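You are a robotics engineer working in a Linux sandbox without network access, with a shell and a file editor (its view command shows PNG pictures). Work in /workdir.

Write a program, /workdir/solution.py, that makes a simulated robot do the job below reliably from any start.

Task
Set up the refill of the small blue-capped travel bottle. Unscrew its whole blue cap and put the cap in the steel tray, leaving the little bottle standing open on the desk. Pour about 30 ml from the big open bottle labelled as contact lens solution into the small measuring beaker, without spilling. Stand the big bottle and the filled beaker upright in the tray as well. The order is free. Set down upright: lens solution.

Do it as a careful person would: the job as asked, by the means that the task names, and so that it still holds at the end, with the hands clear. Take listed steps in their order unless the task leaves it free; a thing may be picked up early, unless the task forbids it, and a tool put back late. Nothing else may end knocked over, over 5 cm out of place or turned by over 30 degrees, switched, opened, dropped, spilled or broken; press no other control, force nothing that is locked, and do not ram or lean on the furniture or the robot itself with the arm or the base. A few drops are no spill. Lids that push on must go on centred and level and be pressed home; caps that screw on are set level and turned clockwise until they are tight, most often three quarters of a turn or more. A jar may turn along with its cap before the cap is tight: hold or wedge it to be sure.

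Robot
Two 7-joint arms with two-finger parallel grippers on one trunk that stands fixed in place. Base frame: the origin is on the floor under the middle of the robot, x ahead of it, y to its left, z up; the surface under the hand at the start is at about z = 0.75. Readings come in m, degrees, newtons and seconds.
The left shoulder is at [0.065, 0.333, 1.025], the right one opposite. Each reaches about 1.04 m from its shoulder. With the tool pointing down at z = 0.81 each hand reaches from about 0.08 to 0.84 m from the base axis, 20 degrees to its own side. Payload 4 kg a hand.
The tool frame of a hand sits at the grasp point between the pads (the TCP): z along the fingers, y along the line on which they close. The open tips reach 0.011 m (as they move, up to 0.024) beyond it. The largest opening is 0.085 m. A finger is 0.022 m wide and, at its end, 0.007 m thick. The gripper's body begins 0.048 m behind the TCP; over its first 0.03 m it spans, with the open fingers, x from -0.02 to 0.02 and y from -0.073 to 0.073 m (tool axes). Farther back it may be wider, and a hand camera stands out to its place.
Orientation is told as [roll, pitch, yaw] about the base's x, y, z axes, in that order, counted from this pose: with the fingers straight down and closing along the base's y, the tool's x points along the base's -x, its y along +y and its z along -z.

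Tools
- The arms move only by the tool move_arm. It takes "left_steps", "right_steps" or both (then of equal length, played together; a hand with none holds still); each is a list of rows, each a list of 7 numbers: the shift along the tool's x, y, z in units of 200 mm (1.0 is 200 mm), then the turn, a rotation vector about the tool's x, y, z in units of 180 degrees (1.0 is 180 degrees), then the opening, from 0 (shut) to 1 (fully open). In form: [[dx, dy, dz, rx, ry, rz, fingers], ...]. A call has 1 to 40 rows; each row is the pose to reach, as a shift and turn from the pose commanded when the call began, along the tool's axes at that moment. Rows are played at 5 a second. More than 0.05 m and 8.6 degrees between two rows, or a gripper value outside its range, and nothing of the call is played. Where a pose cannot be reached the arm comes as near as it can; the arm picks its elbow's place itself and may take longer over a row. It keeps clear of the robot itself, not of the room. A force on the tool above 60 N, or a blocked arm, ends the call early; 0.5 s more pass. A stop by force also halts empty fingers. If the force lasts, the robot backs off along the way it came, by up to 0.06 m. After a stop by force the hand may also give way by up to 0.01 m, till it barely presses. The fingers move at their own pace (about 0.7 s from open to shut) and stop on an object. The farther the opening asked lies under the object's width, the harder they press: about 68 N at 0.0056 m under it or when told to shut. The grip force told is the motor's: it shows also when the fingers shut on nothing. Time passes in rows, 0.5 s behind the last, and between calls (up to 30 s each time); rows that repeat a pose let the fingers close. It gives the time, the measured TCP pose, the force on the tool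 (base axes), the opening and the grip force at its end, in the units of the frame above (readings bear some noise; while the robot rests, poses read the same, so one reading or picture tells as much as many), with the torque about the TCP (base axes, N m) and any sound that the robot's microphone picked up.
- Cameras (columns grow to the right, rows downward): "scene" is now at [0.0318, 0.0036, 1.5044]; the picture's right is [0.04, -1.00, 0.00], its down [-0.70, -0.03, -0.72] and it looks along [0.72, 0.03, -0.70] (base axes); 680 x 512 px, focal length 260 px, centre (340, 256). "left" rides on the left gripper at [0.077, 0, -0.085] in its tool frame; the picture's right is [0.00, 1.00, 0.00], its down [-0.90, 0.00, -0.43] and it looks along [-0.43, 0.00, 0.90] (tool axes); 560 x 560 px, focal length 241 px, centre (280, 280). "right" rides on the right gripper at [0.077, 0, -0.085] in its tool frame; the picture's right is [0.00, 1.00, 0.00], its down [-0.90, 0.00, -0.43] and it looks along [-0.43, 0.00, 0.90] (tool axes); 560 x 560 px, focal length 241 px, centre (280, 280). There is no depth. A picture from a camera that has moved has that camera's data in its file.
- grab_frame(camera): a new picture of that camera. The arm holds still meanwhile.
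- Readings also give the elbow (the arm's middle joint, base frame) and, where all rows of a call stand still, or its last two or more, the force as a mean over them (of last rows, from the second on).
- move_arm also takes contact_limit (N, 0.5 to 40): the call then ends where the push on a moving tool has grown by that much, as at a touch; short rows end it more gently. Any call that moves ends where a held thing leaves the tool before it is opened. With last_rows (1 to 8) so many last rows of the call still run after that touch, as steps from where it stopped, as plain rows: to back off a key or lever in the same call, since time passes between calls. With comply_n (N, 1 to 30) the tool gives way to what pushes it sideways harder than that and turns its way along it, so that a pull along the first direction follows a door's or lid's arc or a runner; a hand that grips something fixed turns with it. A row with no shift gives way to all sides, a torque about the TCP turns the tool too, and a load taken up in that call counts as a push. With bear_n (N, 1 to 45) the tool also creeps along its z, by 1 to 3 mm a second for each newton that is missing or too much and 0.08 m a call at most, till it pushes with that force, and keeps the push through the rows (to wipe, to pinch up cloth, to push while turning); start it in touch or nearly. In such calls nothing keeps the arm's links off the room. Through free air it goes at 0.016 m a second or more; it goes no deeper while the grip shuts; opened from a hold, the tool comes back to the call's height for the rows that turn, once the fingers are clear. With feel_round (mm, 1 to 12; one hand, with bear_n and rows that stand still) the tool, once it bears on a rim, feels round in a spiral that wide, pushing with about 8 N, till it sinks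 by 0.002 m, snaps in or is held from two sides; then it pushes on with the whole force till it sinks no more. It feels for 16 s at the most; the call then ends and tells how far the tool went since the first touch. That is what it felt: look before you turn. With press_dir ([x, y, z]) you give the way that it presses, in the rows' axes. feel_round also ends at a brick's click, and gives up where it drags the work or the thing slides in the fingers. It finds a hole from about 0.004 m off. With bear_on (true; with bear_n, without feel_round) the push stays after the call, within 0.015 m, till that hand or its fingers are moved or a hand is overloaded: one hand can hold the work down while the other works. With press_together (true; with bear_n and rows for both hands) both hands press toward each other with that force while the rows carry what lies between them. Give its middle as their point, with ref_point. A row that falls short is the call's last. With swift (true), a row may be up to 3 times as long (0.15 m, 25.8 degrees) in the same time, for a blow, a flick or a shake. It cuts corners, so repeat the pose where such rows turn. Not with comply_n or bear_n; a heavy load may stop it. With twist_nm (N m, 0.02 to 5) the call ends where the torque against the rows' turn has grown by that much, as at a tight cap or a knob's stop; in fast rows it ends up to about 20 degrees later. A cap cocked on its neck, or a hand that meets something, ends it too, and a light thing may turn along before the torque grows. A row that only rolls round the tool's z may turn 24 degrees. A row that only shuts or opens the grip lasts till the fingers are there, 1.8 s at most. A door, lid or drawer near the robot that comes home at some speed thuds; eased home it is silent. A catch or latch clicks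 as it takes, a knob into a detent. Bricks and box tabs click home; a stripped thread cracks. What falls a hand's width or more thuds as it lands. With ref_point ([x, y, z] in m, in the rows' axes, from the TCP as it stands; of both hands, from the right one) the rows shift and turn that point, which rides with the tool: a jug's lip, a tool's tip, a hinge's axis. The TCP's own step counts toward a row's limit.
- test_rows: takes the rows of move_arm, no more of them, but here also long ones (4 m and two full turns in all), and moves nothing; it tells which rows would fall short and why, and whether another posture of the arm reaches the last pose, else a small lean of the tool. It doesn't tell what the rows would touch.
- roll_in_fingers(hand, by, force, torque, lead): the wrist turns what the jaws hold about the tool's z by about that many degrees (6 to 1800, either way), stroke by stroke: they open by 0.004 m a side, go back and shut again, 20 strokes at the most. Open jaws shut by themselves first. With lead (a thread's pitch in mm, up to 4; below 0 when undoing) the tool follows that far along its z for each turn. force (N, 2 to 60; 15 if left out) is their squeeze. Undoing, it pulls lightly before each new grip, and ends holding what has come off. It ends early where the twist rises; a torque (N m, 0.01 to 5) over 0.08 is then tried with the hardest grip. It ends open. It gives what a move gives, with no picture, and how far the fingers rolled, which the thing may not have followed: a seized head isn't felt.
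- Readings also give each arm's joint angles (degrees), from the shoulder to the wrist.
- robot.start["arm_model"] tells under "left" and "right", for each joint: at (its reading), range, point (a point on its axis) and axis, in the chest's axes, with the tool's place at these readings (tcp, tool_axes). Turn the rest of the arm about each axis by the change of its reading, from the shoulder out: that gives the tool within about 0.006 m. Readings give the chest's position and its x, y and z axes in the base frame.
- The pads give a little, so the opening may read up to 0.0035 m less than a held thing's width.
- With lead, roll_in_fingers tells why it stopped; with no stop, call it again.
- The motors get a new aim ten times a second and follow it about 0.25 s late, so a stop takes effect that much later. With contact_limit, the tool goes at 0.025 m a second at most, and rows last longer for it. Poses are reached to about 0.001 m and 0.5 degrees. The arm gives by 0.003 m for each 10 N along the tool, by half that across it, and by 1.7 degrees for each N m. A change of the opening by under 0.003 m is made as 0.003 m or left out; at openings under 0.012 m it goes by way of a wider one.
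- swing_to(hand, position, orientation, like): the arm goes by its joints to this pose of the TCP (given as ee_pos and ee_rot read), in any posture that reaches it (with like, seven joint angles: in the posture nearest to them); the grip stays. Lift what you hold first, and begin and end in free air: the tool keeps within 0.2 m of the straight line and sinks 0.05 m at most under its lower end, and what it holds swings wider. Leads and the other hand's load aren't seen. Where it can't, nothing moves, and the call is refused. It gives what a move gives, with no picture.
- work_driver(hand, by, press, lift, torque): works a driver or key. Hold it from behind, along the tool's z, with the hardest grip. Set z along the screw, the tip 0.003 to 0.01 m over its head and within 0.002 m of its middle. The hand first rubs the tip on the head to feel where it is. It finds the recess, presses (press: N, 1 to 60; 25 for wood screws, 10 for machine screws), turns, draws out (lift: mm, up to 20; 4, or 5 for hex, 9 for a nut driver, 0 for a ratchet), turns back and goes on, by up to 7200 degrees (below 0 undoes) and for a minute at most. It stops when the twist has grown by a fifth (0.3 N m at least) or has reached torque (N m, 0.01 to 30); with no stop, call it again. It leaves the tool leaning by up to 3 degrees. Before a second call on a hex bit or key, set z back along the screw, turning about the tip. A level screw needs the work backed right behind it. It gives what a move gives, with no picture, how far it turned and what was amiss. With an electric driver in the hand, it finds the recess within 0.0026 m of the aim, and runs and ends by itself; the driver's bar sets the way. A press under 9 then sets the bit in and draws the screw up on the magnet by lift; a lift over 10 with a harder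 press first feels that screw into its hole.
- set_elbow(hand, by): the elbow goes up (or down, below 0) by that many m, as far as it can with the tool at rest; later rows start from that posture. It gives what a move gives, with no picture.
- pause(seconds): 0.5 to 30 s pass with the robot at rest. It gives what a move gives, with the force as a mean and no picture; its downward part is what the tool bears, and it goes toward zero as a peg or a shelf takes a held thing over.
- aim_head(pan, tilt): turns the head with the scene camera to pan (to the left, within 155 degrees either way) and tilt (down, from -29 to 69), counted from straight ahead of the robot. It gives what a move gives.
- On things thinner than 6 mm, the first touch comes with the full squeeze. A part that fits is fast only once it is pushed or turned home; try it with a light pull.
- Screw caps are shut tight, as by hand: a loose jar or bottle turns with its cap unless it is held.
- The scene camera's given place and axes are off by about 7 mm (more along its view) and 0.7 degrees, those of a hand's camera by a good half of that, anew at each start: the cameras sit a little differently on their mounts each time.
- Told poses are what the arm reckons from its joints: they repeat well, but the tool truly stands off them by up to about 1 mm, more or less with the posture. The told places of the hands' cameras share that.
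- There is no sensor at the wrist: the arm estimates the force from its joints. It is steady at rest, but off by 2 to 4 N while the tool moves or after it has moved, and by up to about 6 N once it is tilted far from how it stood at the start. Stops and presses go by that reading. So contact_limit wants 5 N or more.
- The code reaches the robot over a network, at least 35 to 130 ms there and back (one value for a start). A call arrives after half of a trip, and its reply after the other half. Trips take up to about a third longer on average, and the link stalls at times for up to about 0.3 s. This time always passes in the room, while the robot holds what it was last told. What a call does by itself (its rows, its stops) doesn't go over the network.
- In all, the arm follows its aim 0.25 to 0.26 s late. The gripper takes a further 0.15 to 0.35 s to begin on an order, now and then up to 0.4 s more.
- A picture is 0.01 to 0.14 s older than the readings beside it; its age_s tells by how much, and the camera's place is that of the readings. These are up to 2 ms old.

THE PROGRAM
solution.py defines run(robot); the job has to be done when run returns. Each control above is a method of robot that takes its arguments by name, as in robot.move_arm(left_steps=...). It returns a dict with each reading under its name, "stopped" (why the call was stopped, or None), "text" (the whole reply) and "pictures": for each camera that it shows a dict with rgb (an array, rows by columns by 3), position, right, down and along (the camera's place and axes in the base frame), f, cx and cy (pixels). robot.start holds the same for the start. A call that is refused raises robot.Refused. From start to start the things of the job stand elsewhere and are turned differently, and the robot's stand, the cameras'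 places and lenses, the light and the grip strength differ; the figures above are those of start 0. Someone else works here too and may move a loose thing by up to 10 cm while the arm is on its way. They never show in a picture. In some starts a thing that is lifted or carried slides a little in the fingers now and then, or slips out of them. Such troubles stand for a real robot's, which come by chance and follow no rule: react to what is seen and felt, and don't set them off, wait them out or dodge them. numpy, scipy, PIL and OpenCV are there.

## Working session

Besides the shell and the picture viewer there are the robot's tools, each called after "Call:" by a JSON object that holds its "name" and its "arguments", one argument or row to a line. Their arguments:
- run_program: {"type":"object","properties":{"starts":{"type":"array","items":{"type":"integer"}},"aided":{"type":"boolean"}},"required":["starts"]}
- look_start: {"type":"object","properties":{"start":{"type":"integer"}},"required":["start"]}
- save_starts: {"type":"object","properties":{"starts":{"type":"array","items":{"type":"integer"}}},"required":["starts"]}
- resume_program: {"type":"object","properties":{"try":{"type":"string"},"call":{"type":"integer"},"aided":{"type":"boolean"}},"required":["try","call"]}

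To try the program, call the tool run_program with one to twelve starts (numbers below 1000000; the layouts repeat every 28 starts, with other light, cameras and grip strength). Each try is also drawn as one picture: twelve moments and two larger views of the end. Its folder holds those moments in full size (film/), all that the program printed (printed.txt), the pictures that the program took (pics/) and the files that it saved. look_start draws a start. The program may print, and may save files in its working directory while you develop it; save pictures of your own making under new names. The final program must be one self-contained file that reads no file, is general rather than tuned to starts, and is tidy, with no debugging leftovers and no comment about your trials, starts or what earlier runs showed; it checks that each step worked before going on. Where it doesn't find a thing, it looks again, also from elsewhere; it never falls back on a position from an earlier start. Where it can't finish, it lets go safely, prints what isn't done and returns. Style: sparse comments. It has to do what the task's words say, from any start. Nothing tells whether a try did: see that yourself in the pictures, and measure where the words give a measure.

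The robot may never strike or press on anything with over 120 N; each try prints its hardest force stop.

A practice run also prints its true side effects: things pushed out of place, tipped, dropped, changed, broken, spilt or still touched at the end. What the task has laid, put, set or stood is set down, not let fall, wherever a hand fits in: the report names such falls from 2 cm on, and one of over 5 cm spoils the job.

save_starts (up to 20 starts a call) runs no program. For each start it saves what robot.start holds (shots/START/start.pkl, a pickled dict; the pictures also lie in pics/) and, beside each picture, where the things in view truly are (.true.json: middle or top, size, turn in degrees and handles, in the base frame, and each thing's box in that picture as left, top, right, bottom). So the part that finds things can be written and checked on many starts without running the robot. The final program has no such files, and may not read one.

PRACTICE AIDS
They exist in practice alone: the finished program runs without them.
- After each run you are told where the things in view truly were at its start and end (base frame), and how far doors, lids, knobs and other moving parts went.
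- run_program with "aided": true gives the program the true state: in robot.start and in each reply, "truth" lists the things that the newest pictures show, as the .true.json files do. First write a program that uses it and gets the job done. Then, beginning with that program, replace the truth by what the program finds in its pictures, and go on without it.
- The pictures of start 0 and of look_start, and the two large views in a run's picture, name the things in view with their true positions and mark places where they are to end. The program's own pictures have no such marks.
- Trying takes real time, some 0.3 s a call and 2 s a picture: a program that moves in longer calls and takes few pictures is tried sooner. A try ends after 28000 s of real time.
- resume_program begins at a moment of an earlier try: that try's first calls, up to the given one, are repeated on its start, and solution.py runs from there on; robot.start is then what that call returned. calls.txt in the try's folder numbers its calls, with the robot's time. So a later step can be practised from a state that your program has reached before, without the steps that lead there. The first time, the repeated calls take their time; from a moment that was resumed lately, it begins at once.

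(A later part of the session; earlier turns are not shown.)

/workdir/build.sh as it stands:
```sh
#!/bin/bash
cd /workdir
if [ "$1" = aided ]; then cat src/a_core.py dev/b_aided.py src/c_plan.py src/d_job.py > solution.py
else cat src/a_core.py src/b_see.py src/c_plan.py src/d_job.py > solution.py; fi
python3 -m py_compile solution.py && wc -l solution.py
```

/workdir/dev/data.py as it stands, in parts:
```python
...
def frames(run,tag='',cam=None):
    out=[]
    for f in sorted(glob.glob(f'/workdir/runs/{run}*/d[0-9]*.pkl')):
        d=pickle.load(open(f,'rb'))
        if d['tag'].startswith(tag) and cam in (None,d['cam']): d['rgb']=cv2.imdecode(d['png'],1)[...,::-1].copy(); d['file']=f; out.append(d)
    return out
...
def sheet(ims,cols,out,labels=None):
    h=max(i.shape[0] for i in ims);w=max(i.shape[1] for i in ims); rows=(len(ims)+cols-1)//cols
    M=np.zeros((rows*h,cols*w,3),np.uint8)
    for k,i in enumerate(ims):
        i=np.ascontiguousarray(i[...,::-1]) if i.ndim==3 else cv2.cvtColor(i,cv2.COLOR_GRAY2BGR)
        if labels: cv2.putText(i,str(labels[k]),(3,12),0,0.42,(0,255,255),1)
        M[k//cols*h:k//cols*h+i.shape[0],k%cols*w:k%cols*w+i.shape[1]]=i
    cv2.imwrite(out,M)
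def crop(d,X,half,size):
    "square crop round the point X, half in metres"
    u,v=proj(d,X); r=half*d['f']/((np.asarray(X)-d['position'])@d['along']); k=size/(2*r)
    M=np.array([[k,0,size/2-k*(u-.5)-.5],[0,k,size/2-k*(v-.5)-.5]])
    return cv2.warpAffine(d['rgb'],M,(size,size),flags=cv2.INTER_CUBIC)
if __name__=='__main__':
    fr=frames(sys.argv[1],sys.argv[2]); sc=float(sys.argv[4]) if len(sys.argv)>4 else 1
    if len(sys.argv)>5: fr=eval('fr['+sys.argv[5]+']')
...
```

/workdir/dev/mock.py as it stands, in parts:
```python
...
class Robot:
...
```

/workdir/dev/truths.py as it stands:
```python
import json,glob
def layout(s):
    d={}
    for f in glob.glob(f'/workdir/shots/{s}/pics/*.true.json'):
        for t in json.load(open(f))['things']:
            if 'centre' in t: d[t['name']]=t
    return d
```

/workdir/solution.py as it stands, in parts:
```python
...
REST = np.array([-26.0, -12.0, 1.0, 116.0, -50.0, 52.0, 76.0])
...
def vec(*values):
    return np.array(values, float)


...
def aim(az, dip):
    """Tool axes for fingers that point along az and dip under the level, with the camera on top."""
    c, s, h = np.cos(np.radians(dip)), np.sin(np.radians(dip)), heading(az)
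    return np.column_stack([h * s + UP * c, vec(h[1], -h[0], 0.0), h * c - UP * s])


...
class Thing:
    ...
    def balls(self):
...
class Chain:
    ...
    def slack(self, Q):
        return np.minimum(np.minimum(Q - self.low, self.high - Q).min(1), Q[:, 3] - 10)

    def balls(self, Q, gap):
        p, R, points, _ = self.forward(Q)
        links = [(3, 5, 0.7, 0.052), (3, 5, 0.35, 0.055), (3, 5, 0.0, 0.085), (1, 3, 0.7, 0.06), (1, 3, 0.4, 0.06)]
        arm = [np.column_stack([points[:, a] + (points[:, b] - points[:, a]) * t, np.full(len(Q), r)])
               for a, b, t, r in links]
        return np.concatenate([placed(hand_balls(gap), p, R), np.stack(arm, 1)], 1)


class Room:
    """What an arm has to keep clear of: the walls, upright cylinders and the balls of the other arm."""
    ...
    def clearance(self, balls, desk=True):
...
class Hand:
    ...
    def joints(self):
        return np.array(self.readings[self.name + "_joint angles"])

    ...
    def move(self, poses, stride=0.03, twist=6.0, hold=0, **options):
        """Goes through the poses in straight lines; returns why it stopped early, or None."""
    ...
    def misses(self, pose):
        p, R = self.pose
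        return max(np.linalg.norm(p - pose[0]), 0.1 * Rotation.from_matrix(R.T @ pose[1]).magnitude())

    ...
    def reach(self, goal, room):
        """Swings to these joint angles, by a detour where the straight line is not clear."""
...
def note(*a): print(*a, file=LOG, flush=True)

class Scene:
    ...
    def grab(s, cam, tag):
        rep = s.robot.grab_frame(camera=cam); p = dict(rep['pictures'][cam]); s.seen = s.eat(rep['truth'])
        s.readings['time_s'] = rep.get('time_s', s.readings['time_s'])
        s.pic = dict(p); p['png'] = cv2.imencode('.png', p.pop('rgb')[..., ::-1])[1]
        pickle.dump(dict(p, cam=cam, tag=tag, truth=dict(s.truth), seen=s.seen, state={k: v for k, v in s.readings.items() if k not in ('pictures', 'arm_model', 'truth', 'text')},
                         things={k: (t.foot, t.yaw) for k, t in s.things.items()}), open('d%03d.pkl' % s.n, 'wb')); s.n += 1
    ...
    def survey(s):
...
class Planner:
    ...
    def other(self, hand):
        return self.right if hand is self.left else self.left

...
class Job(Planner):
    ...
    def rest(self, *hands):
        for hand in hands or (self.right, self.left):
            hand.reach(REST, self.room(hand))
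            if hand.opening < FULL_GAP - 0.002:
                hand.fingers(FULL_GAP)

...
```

```bash
cd /workdir && cat > dev/pv.py <<'E'
import sys; sys.path.insert(0,'dev')
from data import *
run=sys.argv[1]; fr=frames(run,'pour'); 
sl=sys.argv[2] if len(sys.argv)>2 else ':'
fr=eval('fr['+sl+']')
ims=[]
for d in fr:
    c=np.array(d['truth']['measuring beaker']['centre']); 
    ims.append(crop(d,c,0.045,300))
sheet(ims,5,'v/a.png',[d['tag'] for d in fr])
E
python3 dev/pv.py 011_start5 "::4"; cp v/a.png v/b.png; python3 dev/pv.py 011_start1/ ":"; python3 - <<'E'
import sys; sys.path.insert(0,'dev')
from data import *
d=frames('011_start5','pour')[-1]
for k,v in d['truth'].items(): print(k,v)
E
```

```text
blue-capped travel bottle {'name': 'blue-capped travel bottle', 'centre': [0.829, -0.005, 0.79], 'size': [0.028, 0.028, 0.08], 'yaw': -81.0, 'tilt': 0, 'foot_top_z': [0.75, 0.83]}
lens solution bottle {'name': 'lens solution bottle', 'centre': [0.559, -0.002, 0.856], 'size': [0.082, 0.043, 0.212], 'yaw': -85.0, 'tilt': 78, 'foot_top_z': [0.796, 0.917]}
measuring beaker {'name': 'measuring beaker', 'centre': [0.45, -0.024, 0.785], 'size': [0.05, 0.05, 0.062], 'yaw': 63.0, 'tilt': 0, 'foot_top_z': [0.754, 0.816]}
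steel tray {'name': 'steel tray', 'centre': [0.47, -0.1, 0.759], 'size': [0.27, 0.17, 0.018], 'yaw': -90.0, 'tilt': 0, 'foot_top_z': [0.75, 0.768]}
screw pump {'name': 'screw pump', 'centre': [0.709, -0.167, 0.767], 'size': [0.031, 0.031, 0.216], 'yaw': -9.0, 'tilt': 91, 'foot_top_z': [0.744, 0.789]}
bottle cap {'name': 'bottle cap', 'centre': [0.428, -0.15, 0.764], 'size': [0.023, 0.023, 0.02], 'yaw': 40.0, 'tilt': 0, 'foot_top_z': [0.754, 0.773]}
blue flip lid {'name': 'blue flip lid', 'centre': [0.428, -0.151, 0.776], 'moves': 'turns', 'axis': [-0.77, -0.64, 0.0], 'pivot': [0.42, -0.141, 0.774], 'now': -0.0, 'shut_open': [0.0, 150.0]}
pump head {'name': 'pump head', 'centre': [0.729, -0.034, 0.764], 'moves': 'slides', 'axis': [-0.16, -0.99, 0.01], 'now': -0.0, 'shut_open': [0.0, 0.013]}
curtain tie-back {'name': 'curtain tie-back', 'centre': [0.974, -0.43, 0.755], 'corners': [[0.997, -0.499, 0.761], [1.001, -0.345, 0.75], [0.95, -0.345, 0.75], [0.947, -0.498, 0.762]], 'top_z': 0.771, 'own_corners': [[1.001, -0.345, 0.75], [0.95, -0.345, 0.75], [0.952, -0.378, 0.762], [0.998, -0.375, 0.763]], 'lies_open': 0.58}Traceback (most recent call last):
  File "/workdir/dev/pv.py", line 10, in <module>
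    sheet(ims,5,'v/a.png',[d['tag'] for d in fr])
    ~~~~~^^^^^^^^^^^^^^^^^^^^^^^^^^^^^^^^^^^^^^^^
  File "/workdir/dev/data.py", line 14, in sheet
    h=max(i.shape[0] for i in ims);w=max(i.shape[1] for i in ims); rows=(len(ims)+cols-1)//cols
ValueError: max() iterable argument is empty
```

```bash
cd /workdir && sed -i 's#runs/{run}\*/#runs/{run}/#' dev/data.py && sed -i "s#frames(sys.argv\[1\],sys.argv\[2\])#frames(sys.argv[1],sys.argv[2])#" dev/data.py && python3 dev/pv.py 011_start1 ":"
```

```text
(no output)
```

View /workdir/v/b.png

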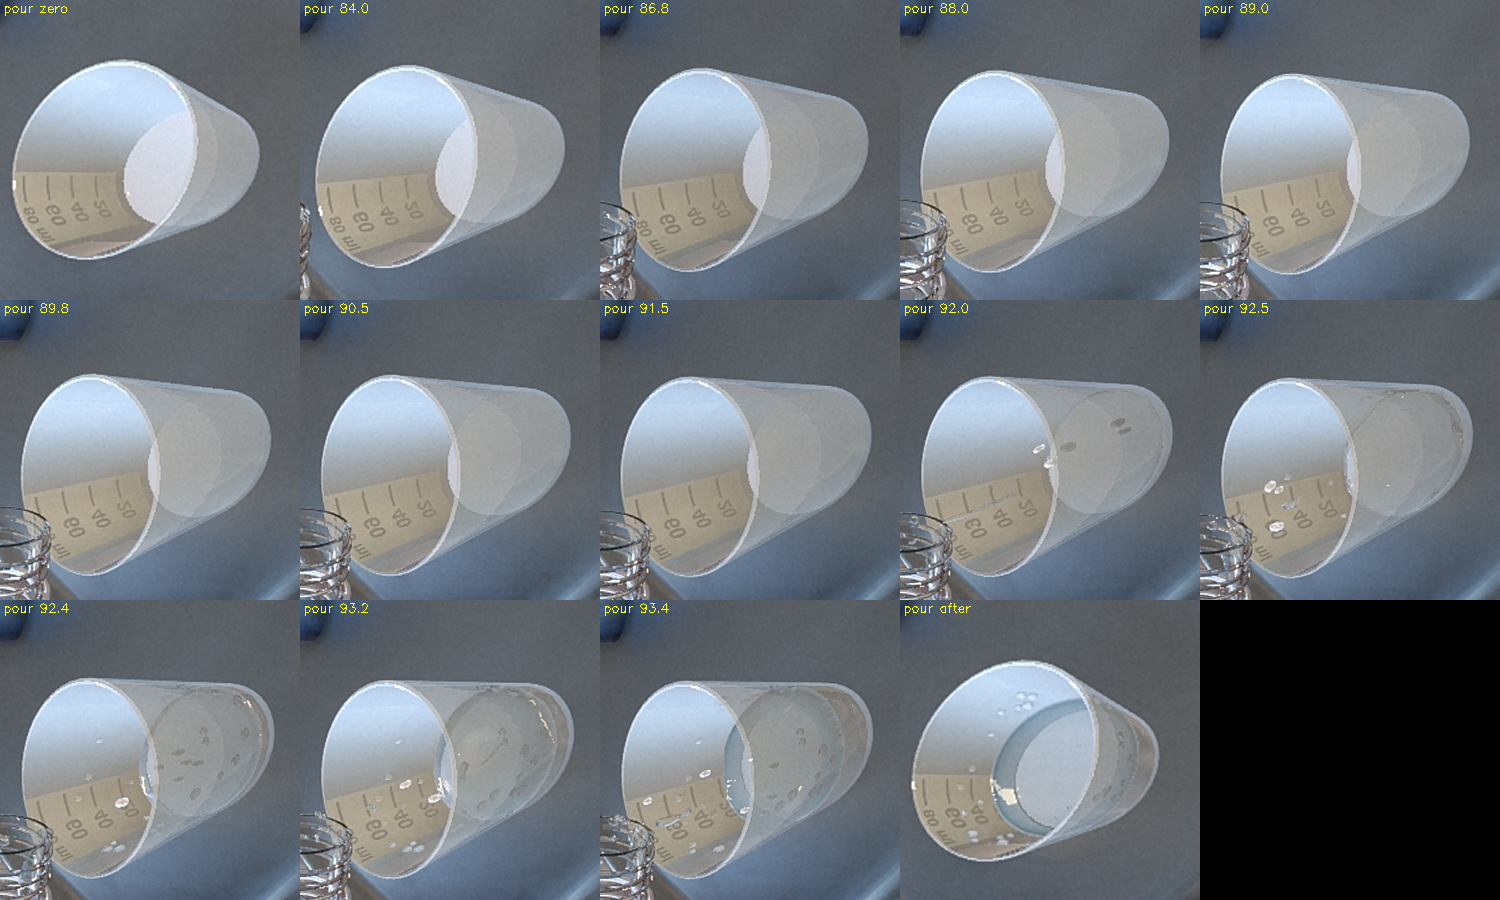

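View /workdir/v/a.png

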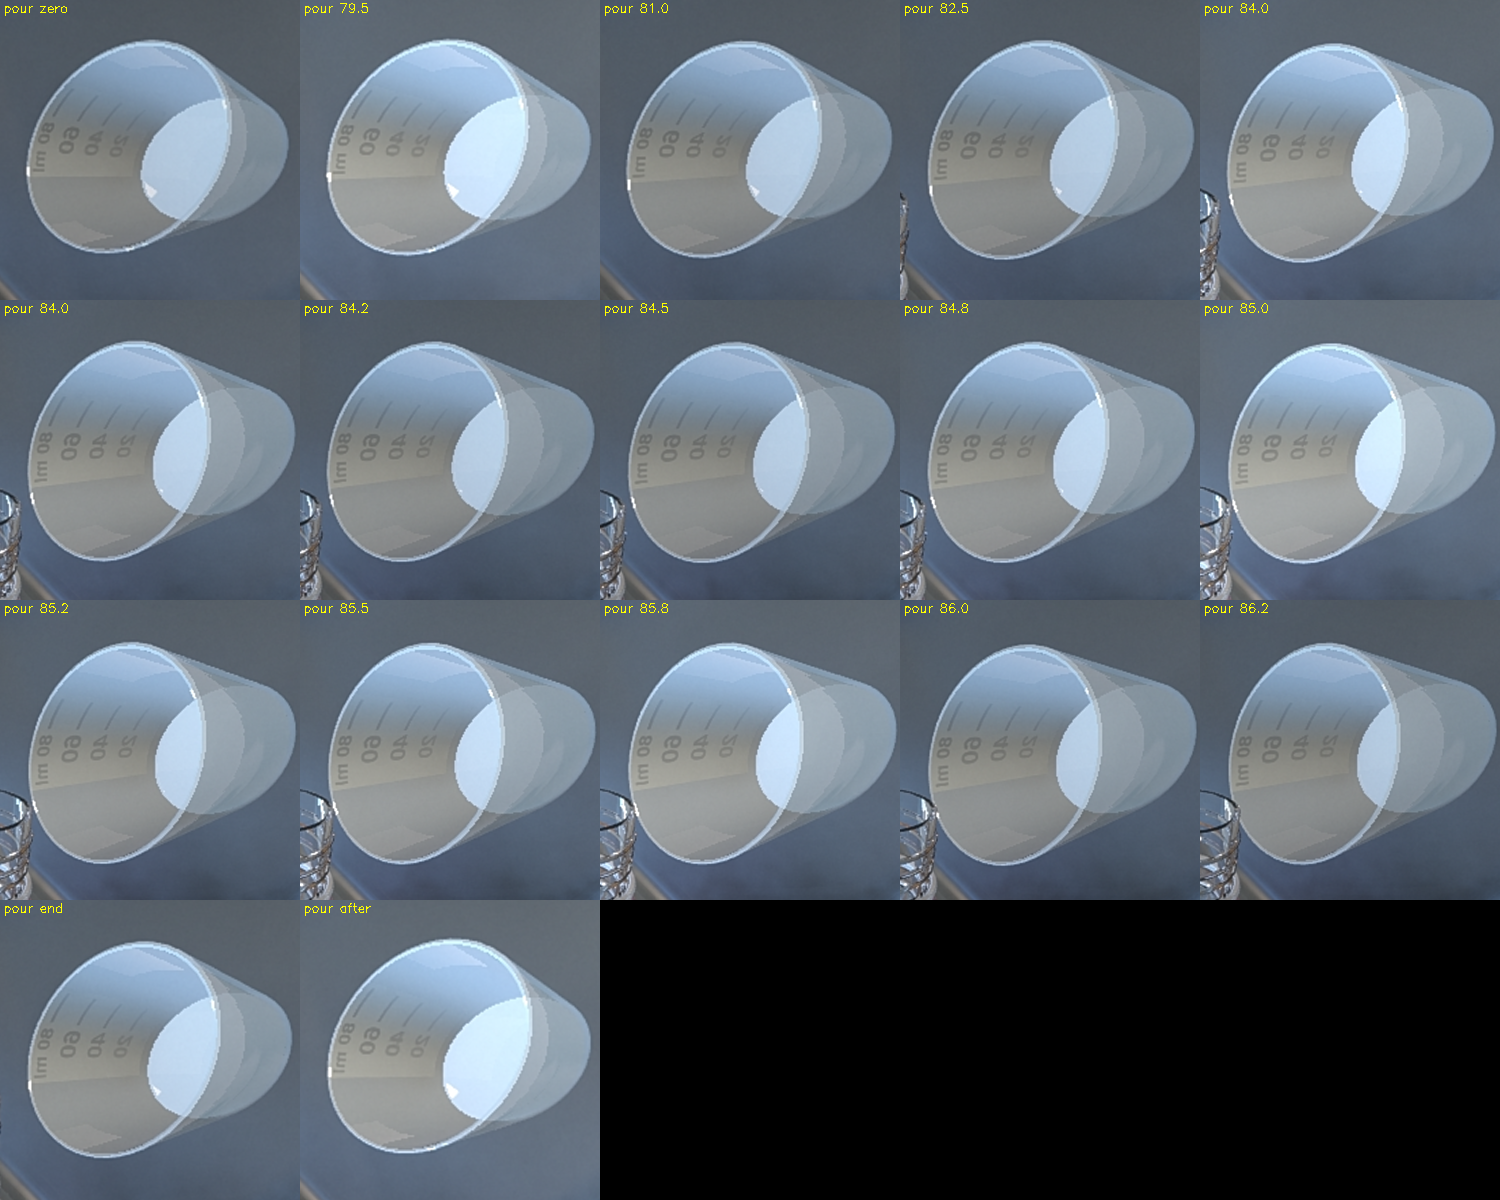

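```bash
cd /workdir && sed -i 's#runs/{run}/#runs/{run}/#' dev/data.py && python3 - <<'E'
import sys; sys.path.insert(0,'dev')
from data import *
ims=[];lab=[]
for r in ['011_start1','011_start3','011_start4','011_start5','011_start7','011_start10','011_start17','011_start22']:
    fr=[d for d in frames(r,'look bottle','left') if abs(d['along'][2])<0.8]
    d=fr[0]; ims.append(cv2.resize(d['rgb'],(450,450),interpolation=cv2.INTER_AREA)); lab.append(r)
sheet(ims,4,'v/a.png',lab)
E
```

```text
(no output)
```

View /workdir/v/a.png

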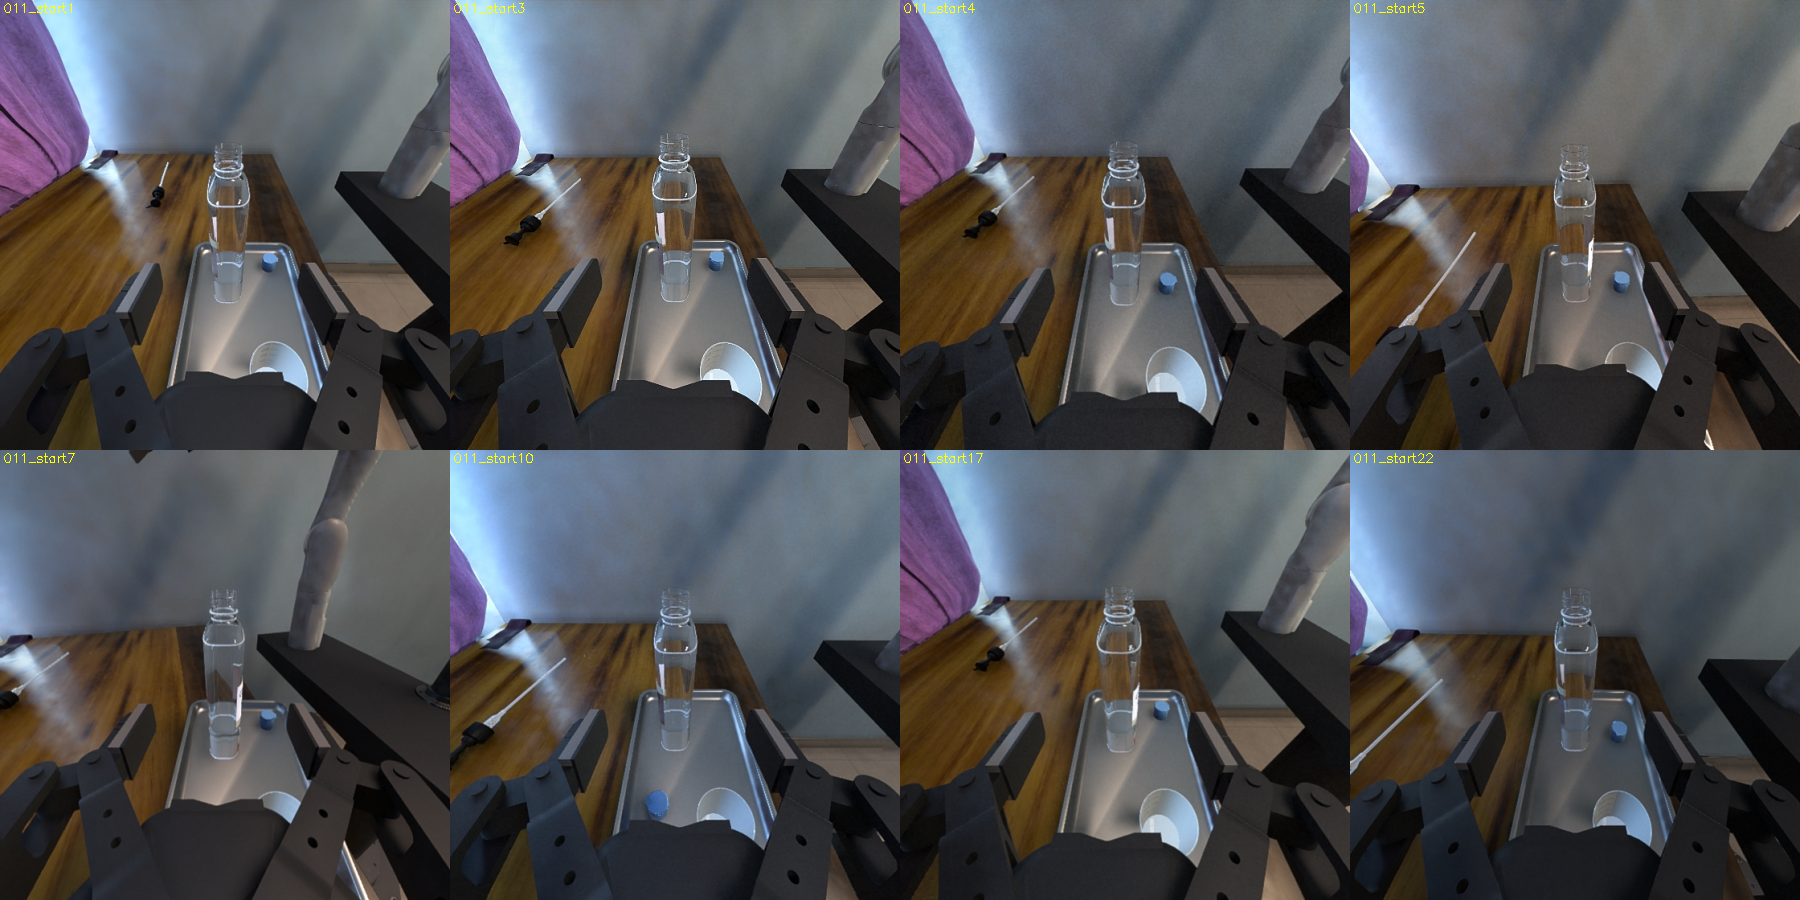

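```bash
cd /workdir && python3 - <<'E'
import sys; sys.path.insert(0,'dev')
from data import *
ims=[];lab=[]
for r in ['011_start4','011_start10','011_start22']:
    fr=frames(r,'survey')[:3]
    for d in fr: ims.append(d['rgb'][:512]); lab.append(r+d['cam'])
sheet(ims,3,'v/a.png',lab)
E
```

```text
(no output)
```

View /workdir/v/a.png

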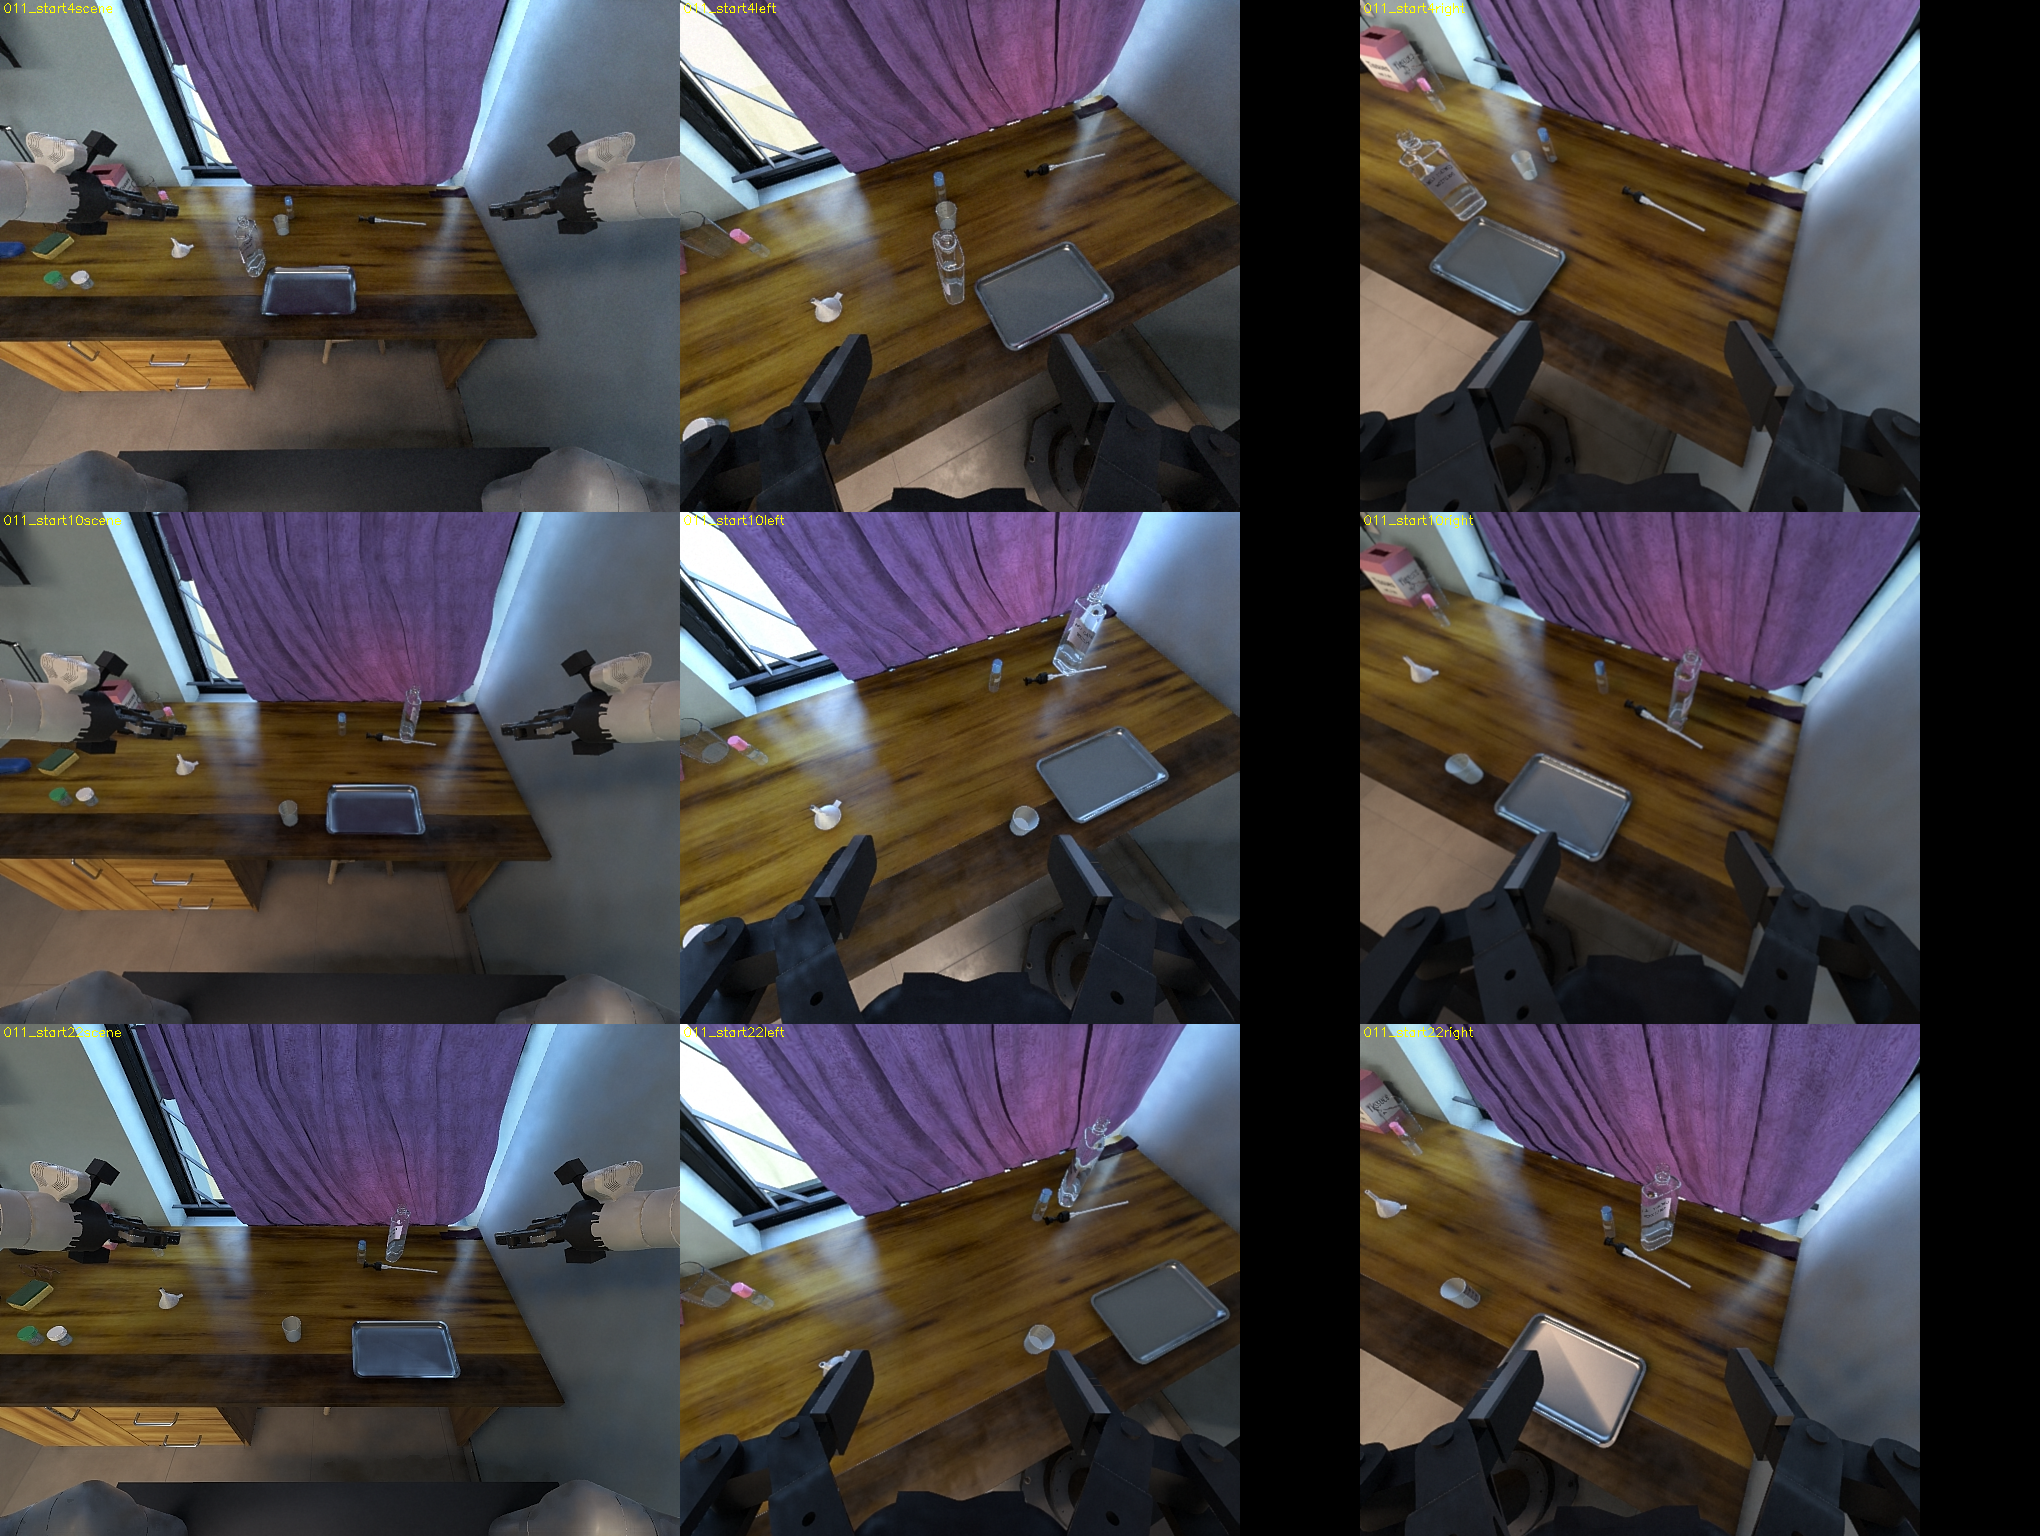

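```bash
cd /workdir && cat dev/mock.py | head -80 && python3 - <<'E'
import sys; sys.path.insert(0,'dev')
from data import *
np.set_printoptions(precision=3,suppress=True)
for d in frames('011_start4','survey')[:3]:
    print(d['cam'],d['position'],d['along'],d['right'],d['f'],d['cx'],d['cy'],d.keys())
print(d['state'])
E
```

```text
import pickle,time,sys
exec(open('/workdir/src/a_core.py').read()); exec(open('/workdir/dev/truths.py').read())
np.set_printoptions(precision=3,suppress=True,linewidth=200)
class Scene:
    def __init__(s,robot,readings):
        d=robot.layout; s.things={}
        for k,n in (('bottle','lens solution bottle'),('beaker','measuring beaker'),('travel','blue-capped travel bottle')):
            s.things[k]=Thing(k,[*d[n]['centre'][:2],DESK],d[n]['yaw'])
        s.tray=(np.array(d['steel tray']['centre'][:2]),90.0); s.limits=(-0.55,s.tray[0][0]+0.53); s.clutter=[]
exec(open('/workdir/src/c_plan.py').read())
class Robot:
    class Refused(Exception): pass
    def __init__(r,s):
        r.start=pickle.load(open(f'/workdir/shots/{s}/start.pkl','rb')); r.layout=layout(s)
        r.C={h:Chain(r.start['arm_model'][h],np.array(r.start['chest position'])) for h in('left','right')}
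        r.q={h:np.array(r.start[h+'_joint angles']) for h in r.C}; r.gap={h:0.085 for h in r.C}
    def rep(r):
        o={'stopped':None}
        for h in r.C:
            p,R,_,_=r.C[h].forward(r.q[h][None])
            with warnings.catch_warnings():
                warnings.simplefilter('ignore'); o[h+'_ee_rot']=Rotation.from_matrix(R[0]@TOOL_DOWN).as_euler('xyz',degrees=True)
            o[h+'_ee_pos']=p[0]; o[h+'_joint angles']=r.q[h]; o[h+'_finger_gap']=r.gap[h]
        return o
    def swing_to(r,hand,position,orientation,like): r.q[hand]=np.array(like); return r.rep()
    def move_arm(r,left_steps=None,right_steps=None,**kw):
        for h,rows in (('left',left_steps),('right',right_steps)):
            if rows is None: continue
            assert len(rows)<=40
            p,R,_,_=r.C[h].forward(r.q[h][None])
            for row in rows:
                row=np.array(row); Q,m=r.C[h].follow(r.q[h][None],p+R[0]@row[:3]*0.2,R@Rotation.from_rotvec(row[3:6]*np.pi).as_matrix(),4)
                r.q[h]=np.clip(Q[0],r.C[h].low,r.C[h].high); r.gap[h]=row[6]*0.085
        return r.rep()
def desc(r):
    if r is None: return 'NONE'
    s='%s c%.1f cl%.3f az%.0f dip%.0f lift%.2f'%(r.hand.name[0],r.cost,r.clear,r.az,r.dip,r.poses[4][0][2]-r.poses[3][0][2])
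    if hasattr(r,'station'): s+=' st%s az%d lean%d'%(r.station.foot,r.station.az,r.station.lean)
    elif hasattr(r,'toward'): s+=' toward%d side%d spin%.0f'%(r.toward,r.sideways,r.spin)
    else: s+=' spin%.0f goal%s'%(r.spin,r.goal[:2])
    return s
def do_bottle(j):
    r=j.plan_bottle(); print('  bottle',desc(r))
    if r: j.things['bottle']=Thing('bottle',r.goal,j.things['bottle'].yaw+r.spin)
def do_beaker(j):
    r=j.plan_beaker(); print('  beaker',desc(r)); j.things['beaker']=Thing('beaker',j.tray_spot(-0.02,0.075))
def do_cap(j,limit):
    r=j.plan_cap(); print('  cap   ',desc(r),r and r.station.foot-j.tray_spot(0,0))
    if not r or r.cost>limit: return False
    j.left.swing(r.joints[-1]); j.readings['left_finger_gap']=j.robot.gap['left']=0.028; j.left.held=r.load; balls=j.left.balls()
    rm=j.room(j.right,['travel'],balls[np.linalg.norm(balls[:, :3] - j.left.pose[0], axis=1) > 0.14])
    u=j.right.choose([Route(unscrewing_poses(r.station.foot,r.station.spin@aim(r.station.az,90)))],[(rm,0.04,False)]*5,j.room(j.right))
    out='    unscrew '+str(u and '%.1f %.3f'%(u.cost,u.clear))
    if u:
        j.right.swing(u.joints[-1]); j.right.held=np.array([[0,0,0.008,0.015]])
        d=j.plan_cap_down(); out+=' direct '+str(d and '%.1f %.3f'%(d.cost,d.clear))
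        if not d or d.cost>3.5:
            a=j.plan_aside(); out+=' aside '+str(a and '%.1f %.3f'%(a.cost,a.clear))
            if a: j.left.swing(a.joints[-1])
            d=j.plan_cap_down()
        out+=' capdown '+str(d and ('%.1f %.3f'%(d.cost,d.clear),d.goal-j.tray_spot(0,0),'%.2f'%d.poses[1][0][2]))
        if d: j.things['cap']=Thing('cap',d.goal); j.right.swing(d.joints[-1])
        j.right.held=None; j.right.reach(REST,j.room(j.right))
    print(out); j.left.held=None; j.left.swing(REST); return True
if __name__=='__main__':
  for s in map(int,sys.argv[1:]):
    j=Planner(Robot(s)); t0=time.time()
    room=lambda h: Room((-0.55,1.0),[(1.4,0,1.0,0.965)],j.other(h).balls())
    for h in (j.left,j.right): h.reach(REST,room(h))
    print(s)
    done=do_cap(j,3.0)
    do_bottle(j)
    if not j.bottle_is_staged(): do_bottle(j)
    done=done or do_cap(j,3.0)
    do_beaker(j)
    done=done or do_cap(j,99)
    r=j.plan_pour(); print('  pour  ',desc(r),'%.0fs'%(time.time()-t0),flush=True)
scene [ 0.029 -0.     1.5  ] [ 0.683 -0.001 -0.731] [-0.002 -1.     0.   ] 297.8 340.0 256.0 dict_keys(['position', 'right', 'down', 'along', 'f', 'cx', 'cy', 'age_s', 'png', 'cam', 'tag', 'truth', 'seen', 'state', 'things', 'rgb', 'file'])
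left [0.456 0.335 1.276] [ 0.383 -0.171 -0.908] [-0.427 -0.904 -0.01 ] 241.3 280.0 280.0 dict_keys(['position', 'right', 'down', 'along', 'f', 'cx', 'cy', 'age_s', 'png', 'cam', 'tag', 'truth', 'seen', 'state', 'things', 'rgb', 'file'])
right [ 0.456 -0.334  1.276] [ 0.382  0.174 -0.908] [ 0.43  -0.903  0.008] 241.3 280.0 280.0 dict_keys(['position', 'right', 'down', 'along', 'f', 'cx', 'cy', 'age_s', 'png', 'cam', 'tag', 'truth', 'seen', 'state', 'things', 'rgb', 'file'])
{'stopped': None, 'time_s': 15.7, 'left_ee_pos': [0.4705, 0.3281, 1.1629], 'left_ee_rot': [-0.9, 50.3, 154.0], 'left_wrist_force': [-1.4, -1.3, -1.7], 'left_moment': [-0.08, -0.55, 0.28], 'left_finger_gap': 0.0853, 'left_finger_force': 0.0, 'left_joint angles': [-24.5, -12.0, 2.0, 116.0, -49.6, 51.5, 75.8], 'left_elbow': [-0.0221, 0.2991, 1.436], 'right_ee_pos': [0.4696, -0.328, 1.1625], 'right_ee_rot': [0.7, 50.3, -154.0], 'right_wrist_force': [0.8, -2.1, 0.5], 'right_moment': [0.08, 0.19, 0.22], 'right_finger_gap': 0.0853, 'right_finger_force': 0.0, 'right_joint angles': [-22.7, -12.1, 3.5, 116.1, -49.2, 51.4, 75.5], 'right_elbow': [-0.023, -0.3011, 1.436], 'chest position': [-0.0, 0.0001, 1.0247], 'chest axes': [[1.0, 0.0, 0.0], [0.0, 1.0, 0.0], [0.0, 0.0, 1.0]], 'head pan, tilt': [-0.1, 47.0]}
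```

```bash
cd /workdir && cat > dev/e6.py <<'E'

def run(robot):
    j = Job(robot)
    j.rest()
    j.scene.survey()
    for k, (x, y, z, az, dip) in enumerate([(0.66, 0.2, 1.08, -15, 42), (0.42, 0.14, 1.1, 10, 35)]):
        for hand, side in ((j.left, 1), (j.right, -1)):
            st = hand.move([(vec(x, y * side, z), aim(az * side, dip))], stride=0.045, twist=8)
            note(k, hand.name, st, hand.misses((vec(x, y * side, z), aim(az * side, dip))), hand.joints)
        for cam in ('left', 'right'): j.scene.grab(cam, 'lookout%d' % k)
E
./build.sh aided && cat dev/e6.py >> solution.py && python3 - <<'E'
import sys; sys.argv=['x']
exec(open('/workdir/dev/mock.py').read().split("if __name__")[0])
j=Planner(Robot(0))
room=lambda h: Room((-0.55,1.0),[(1.4,0,1.0,0.965)],j.other(h).balls())
for h in (j.left,j.right): h.reach(REST,room(h))
for k, (x, y, z, az, dip) in enumerate([(0.66, 0.2, 1.08, -15, 42), (0.42, 0.14, 1.1, 10, 35)]):
    for hand, side in ((j.left, 1), (j.right, -1)):
        g=(vec(x, y * side, z), aim(az * side, dip)); hand.move([g], stride=0.045, twist=8); print(hand.name,hand.misses(g),hand.joints,hand.chain.slack(hand.joints[None]))
    print([room(h).clearance(h.balls()[None]) for h in (j.left,j.right)])
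E
```

```text
915 solution.py
left 9.763395126322645e-09 [  4.676  14.8    -7.1   102.78   -5.36   14.687   8.853] [42.22]
right 9.886950821042542e-09 [  4.766  14.81   -7.087 102.791  -5.135  14.665   8.578] [42.209]
[array([0.132], dtype=float32), array([0.132], dtype=float32)]
left 6.594459344884543e-10 [ 102.416   -2.43    37.058  124.19    66.113   61.963 -111.406] [20.81]
right 6.580692509770084e-10 [ 102.505   -2.375   37.104  124.183   66.089   61.967 -111.45 ] [20.817]
[array([-0.03]), array([-0.03])]
```

```bash
cd /workdir && python3 - <<'E'
import sys; sys.argv=['x']
exec(open('/workdir/dev/mock.py').read().split("if __name__")[0])
j=Planner(Robot(0))
room=lambda h: Room((-0.55,1.0),[(1.4,0,1.0,0.965)],j.other(h).balls())
for h in (j.left,j.right): h.reach(REST,room(h))
for k, (x, y, z, az, dip) in enumerate([(0.5, 0.17, 1.08, -30, 42),(0.7, 0.22, 1.08, -20, 50), (0.66, 0.2, 1.08, -15, 42)]):
    for hand, side in ((j.left, 1), (j.right, -1)):
        g=(vec(x, y * side, z), aim(az * side, dip)); hand.move([g], stride=0.045, twist=8); print(hand.name,hand.misses(g),hand.joints,hand.chain.slack(hand.joints[None]))
    print([room(h).clearance(h.balls()[None]) for h in (j.left,j.right)])
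E
sed -i 's/\[(0.66, 0.2, 1.08, -15, 42), (0.42, 0.14, 1.1, 10, 35)\]/[(0.5, 0.17, 1.08, -30, 42), (0.7, 0.22, 1.08, -20, 50)]/' dev/e6.py; ./build.sh aided && cat dev/e6.py >> solution.py
```

```text
left 1.1917661972472066e-08 [-14.542  -3.352 -23.182 123.214 -51.742  21.391  63.448] [21.786]
right 1.23653734885547e-08 [-14.55   -3.341 -23.294 123.21  -51.653  21.325  63.291] [21.79]
[array([0.095], dtype=float32), array([0.096], dtype=float32)]
left 3.527202322812275e-10 [ -2.717  22.444 -11.404  86.101  -8.134  33.05   18.962] [58.899]
right 3.516610732833943e-10 [ -2.716  22.454 -11.498  86.115  -7.977  33.02   18.782] [58.885]
[array([0.15], dtype=float32), array([0.122], dtype=float32)]
left 5.127007787901891e-10 [  4.869  14.787  -6.855 102.787  -5.651  14.693   9.115] [42.213]
right 5.484051946924576e-10 [  4.952  14.798  -6.851 102.798  -5.415  14.671   8.831] [42.202]
[array([0.131], dtype=float32), array([0.132], dtype=float32)]
915 solution.py
```

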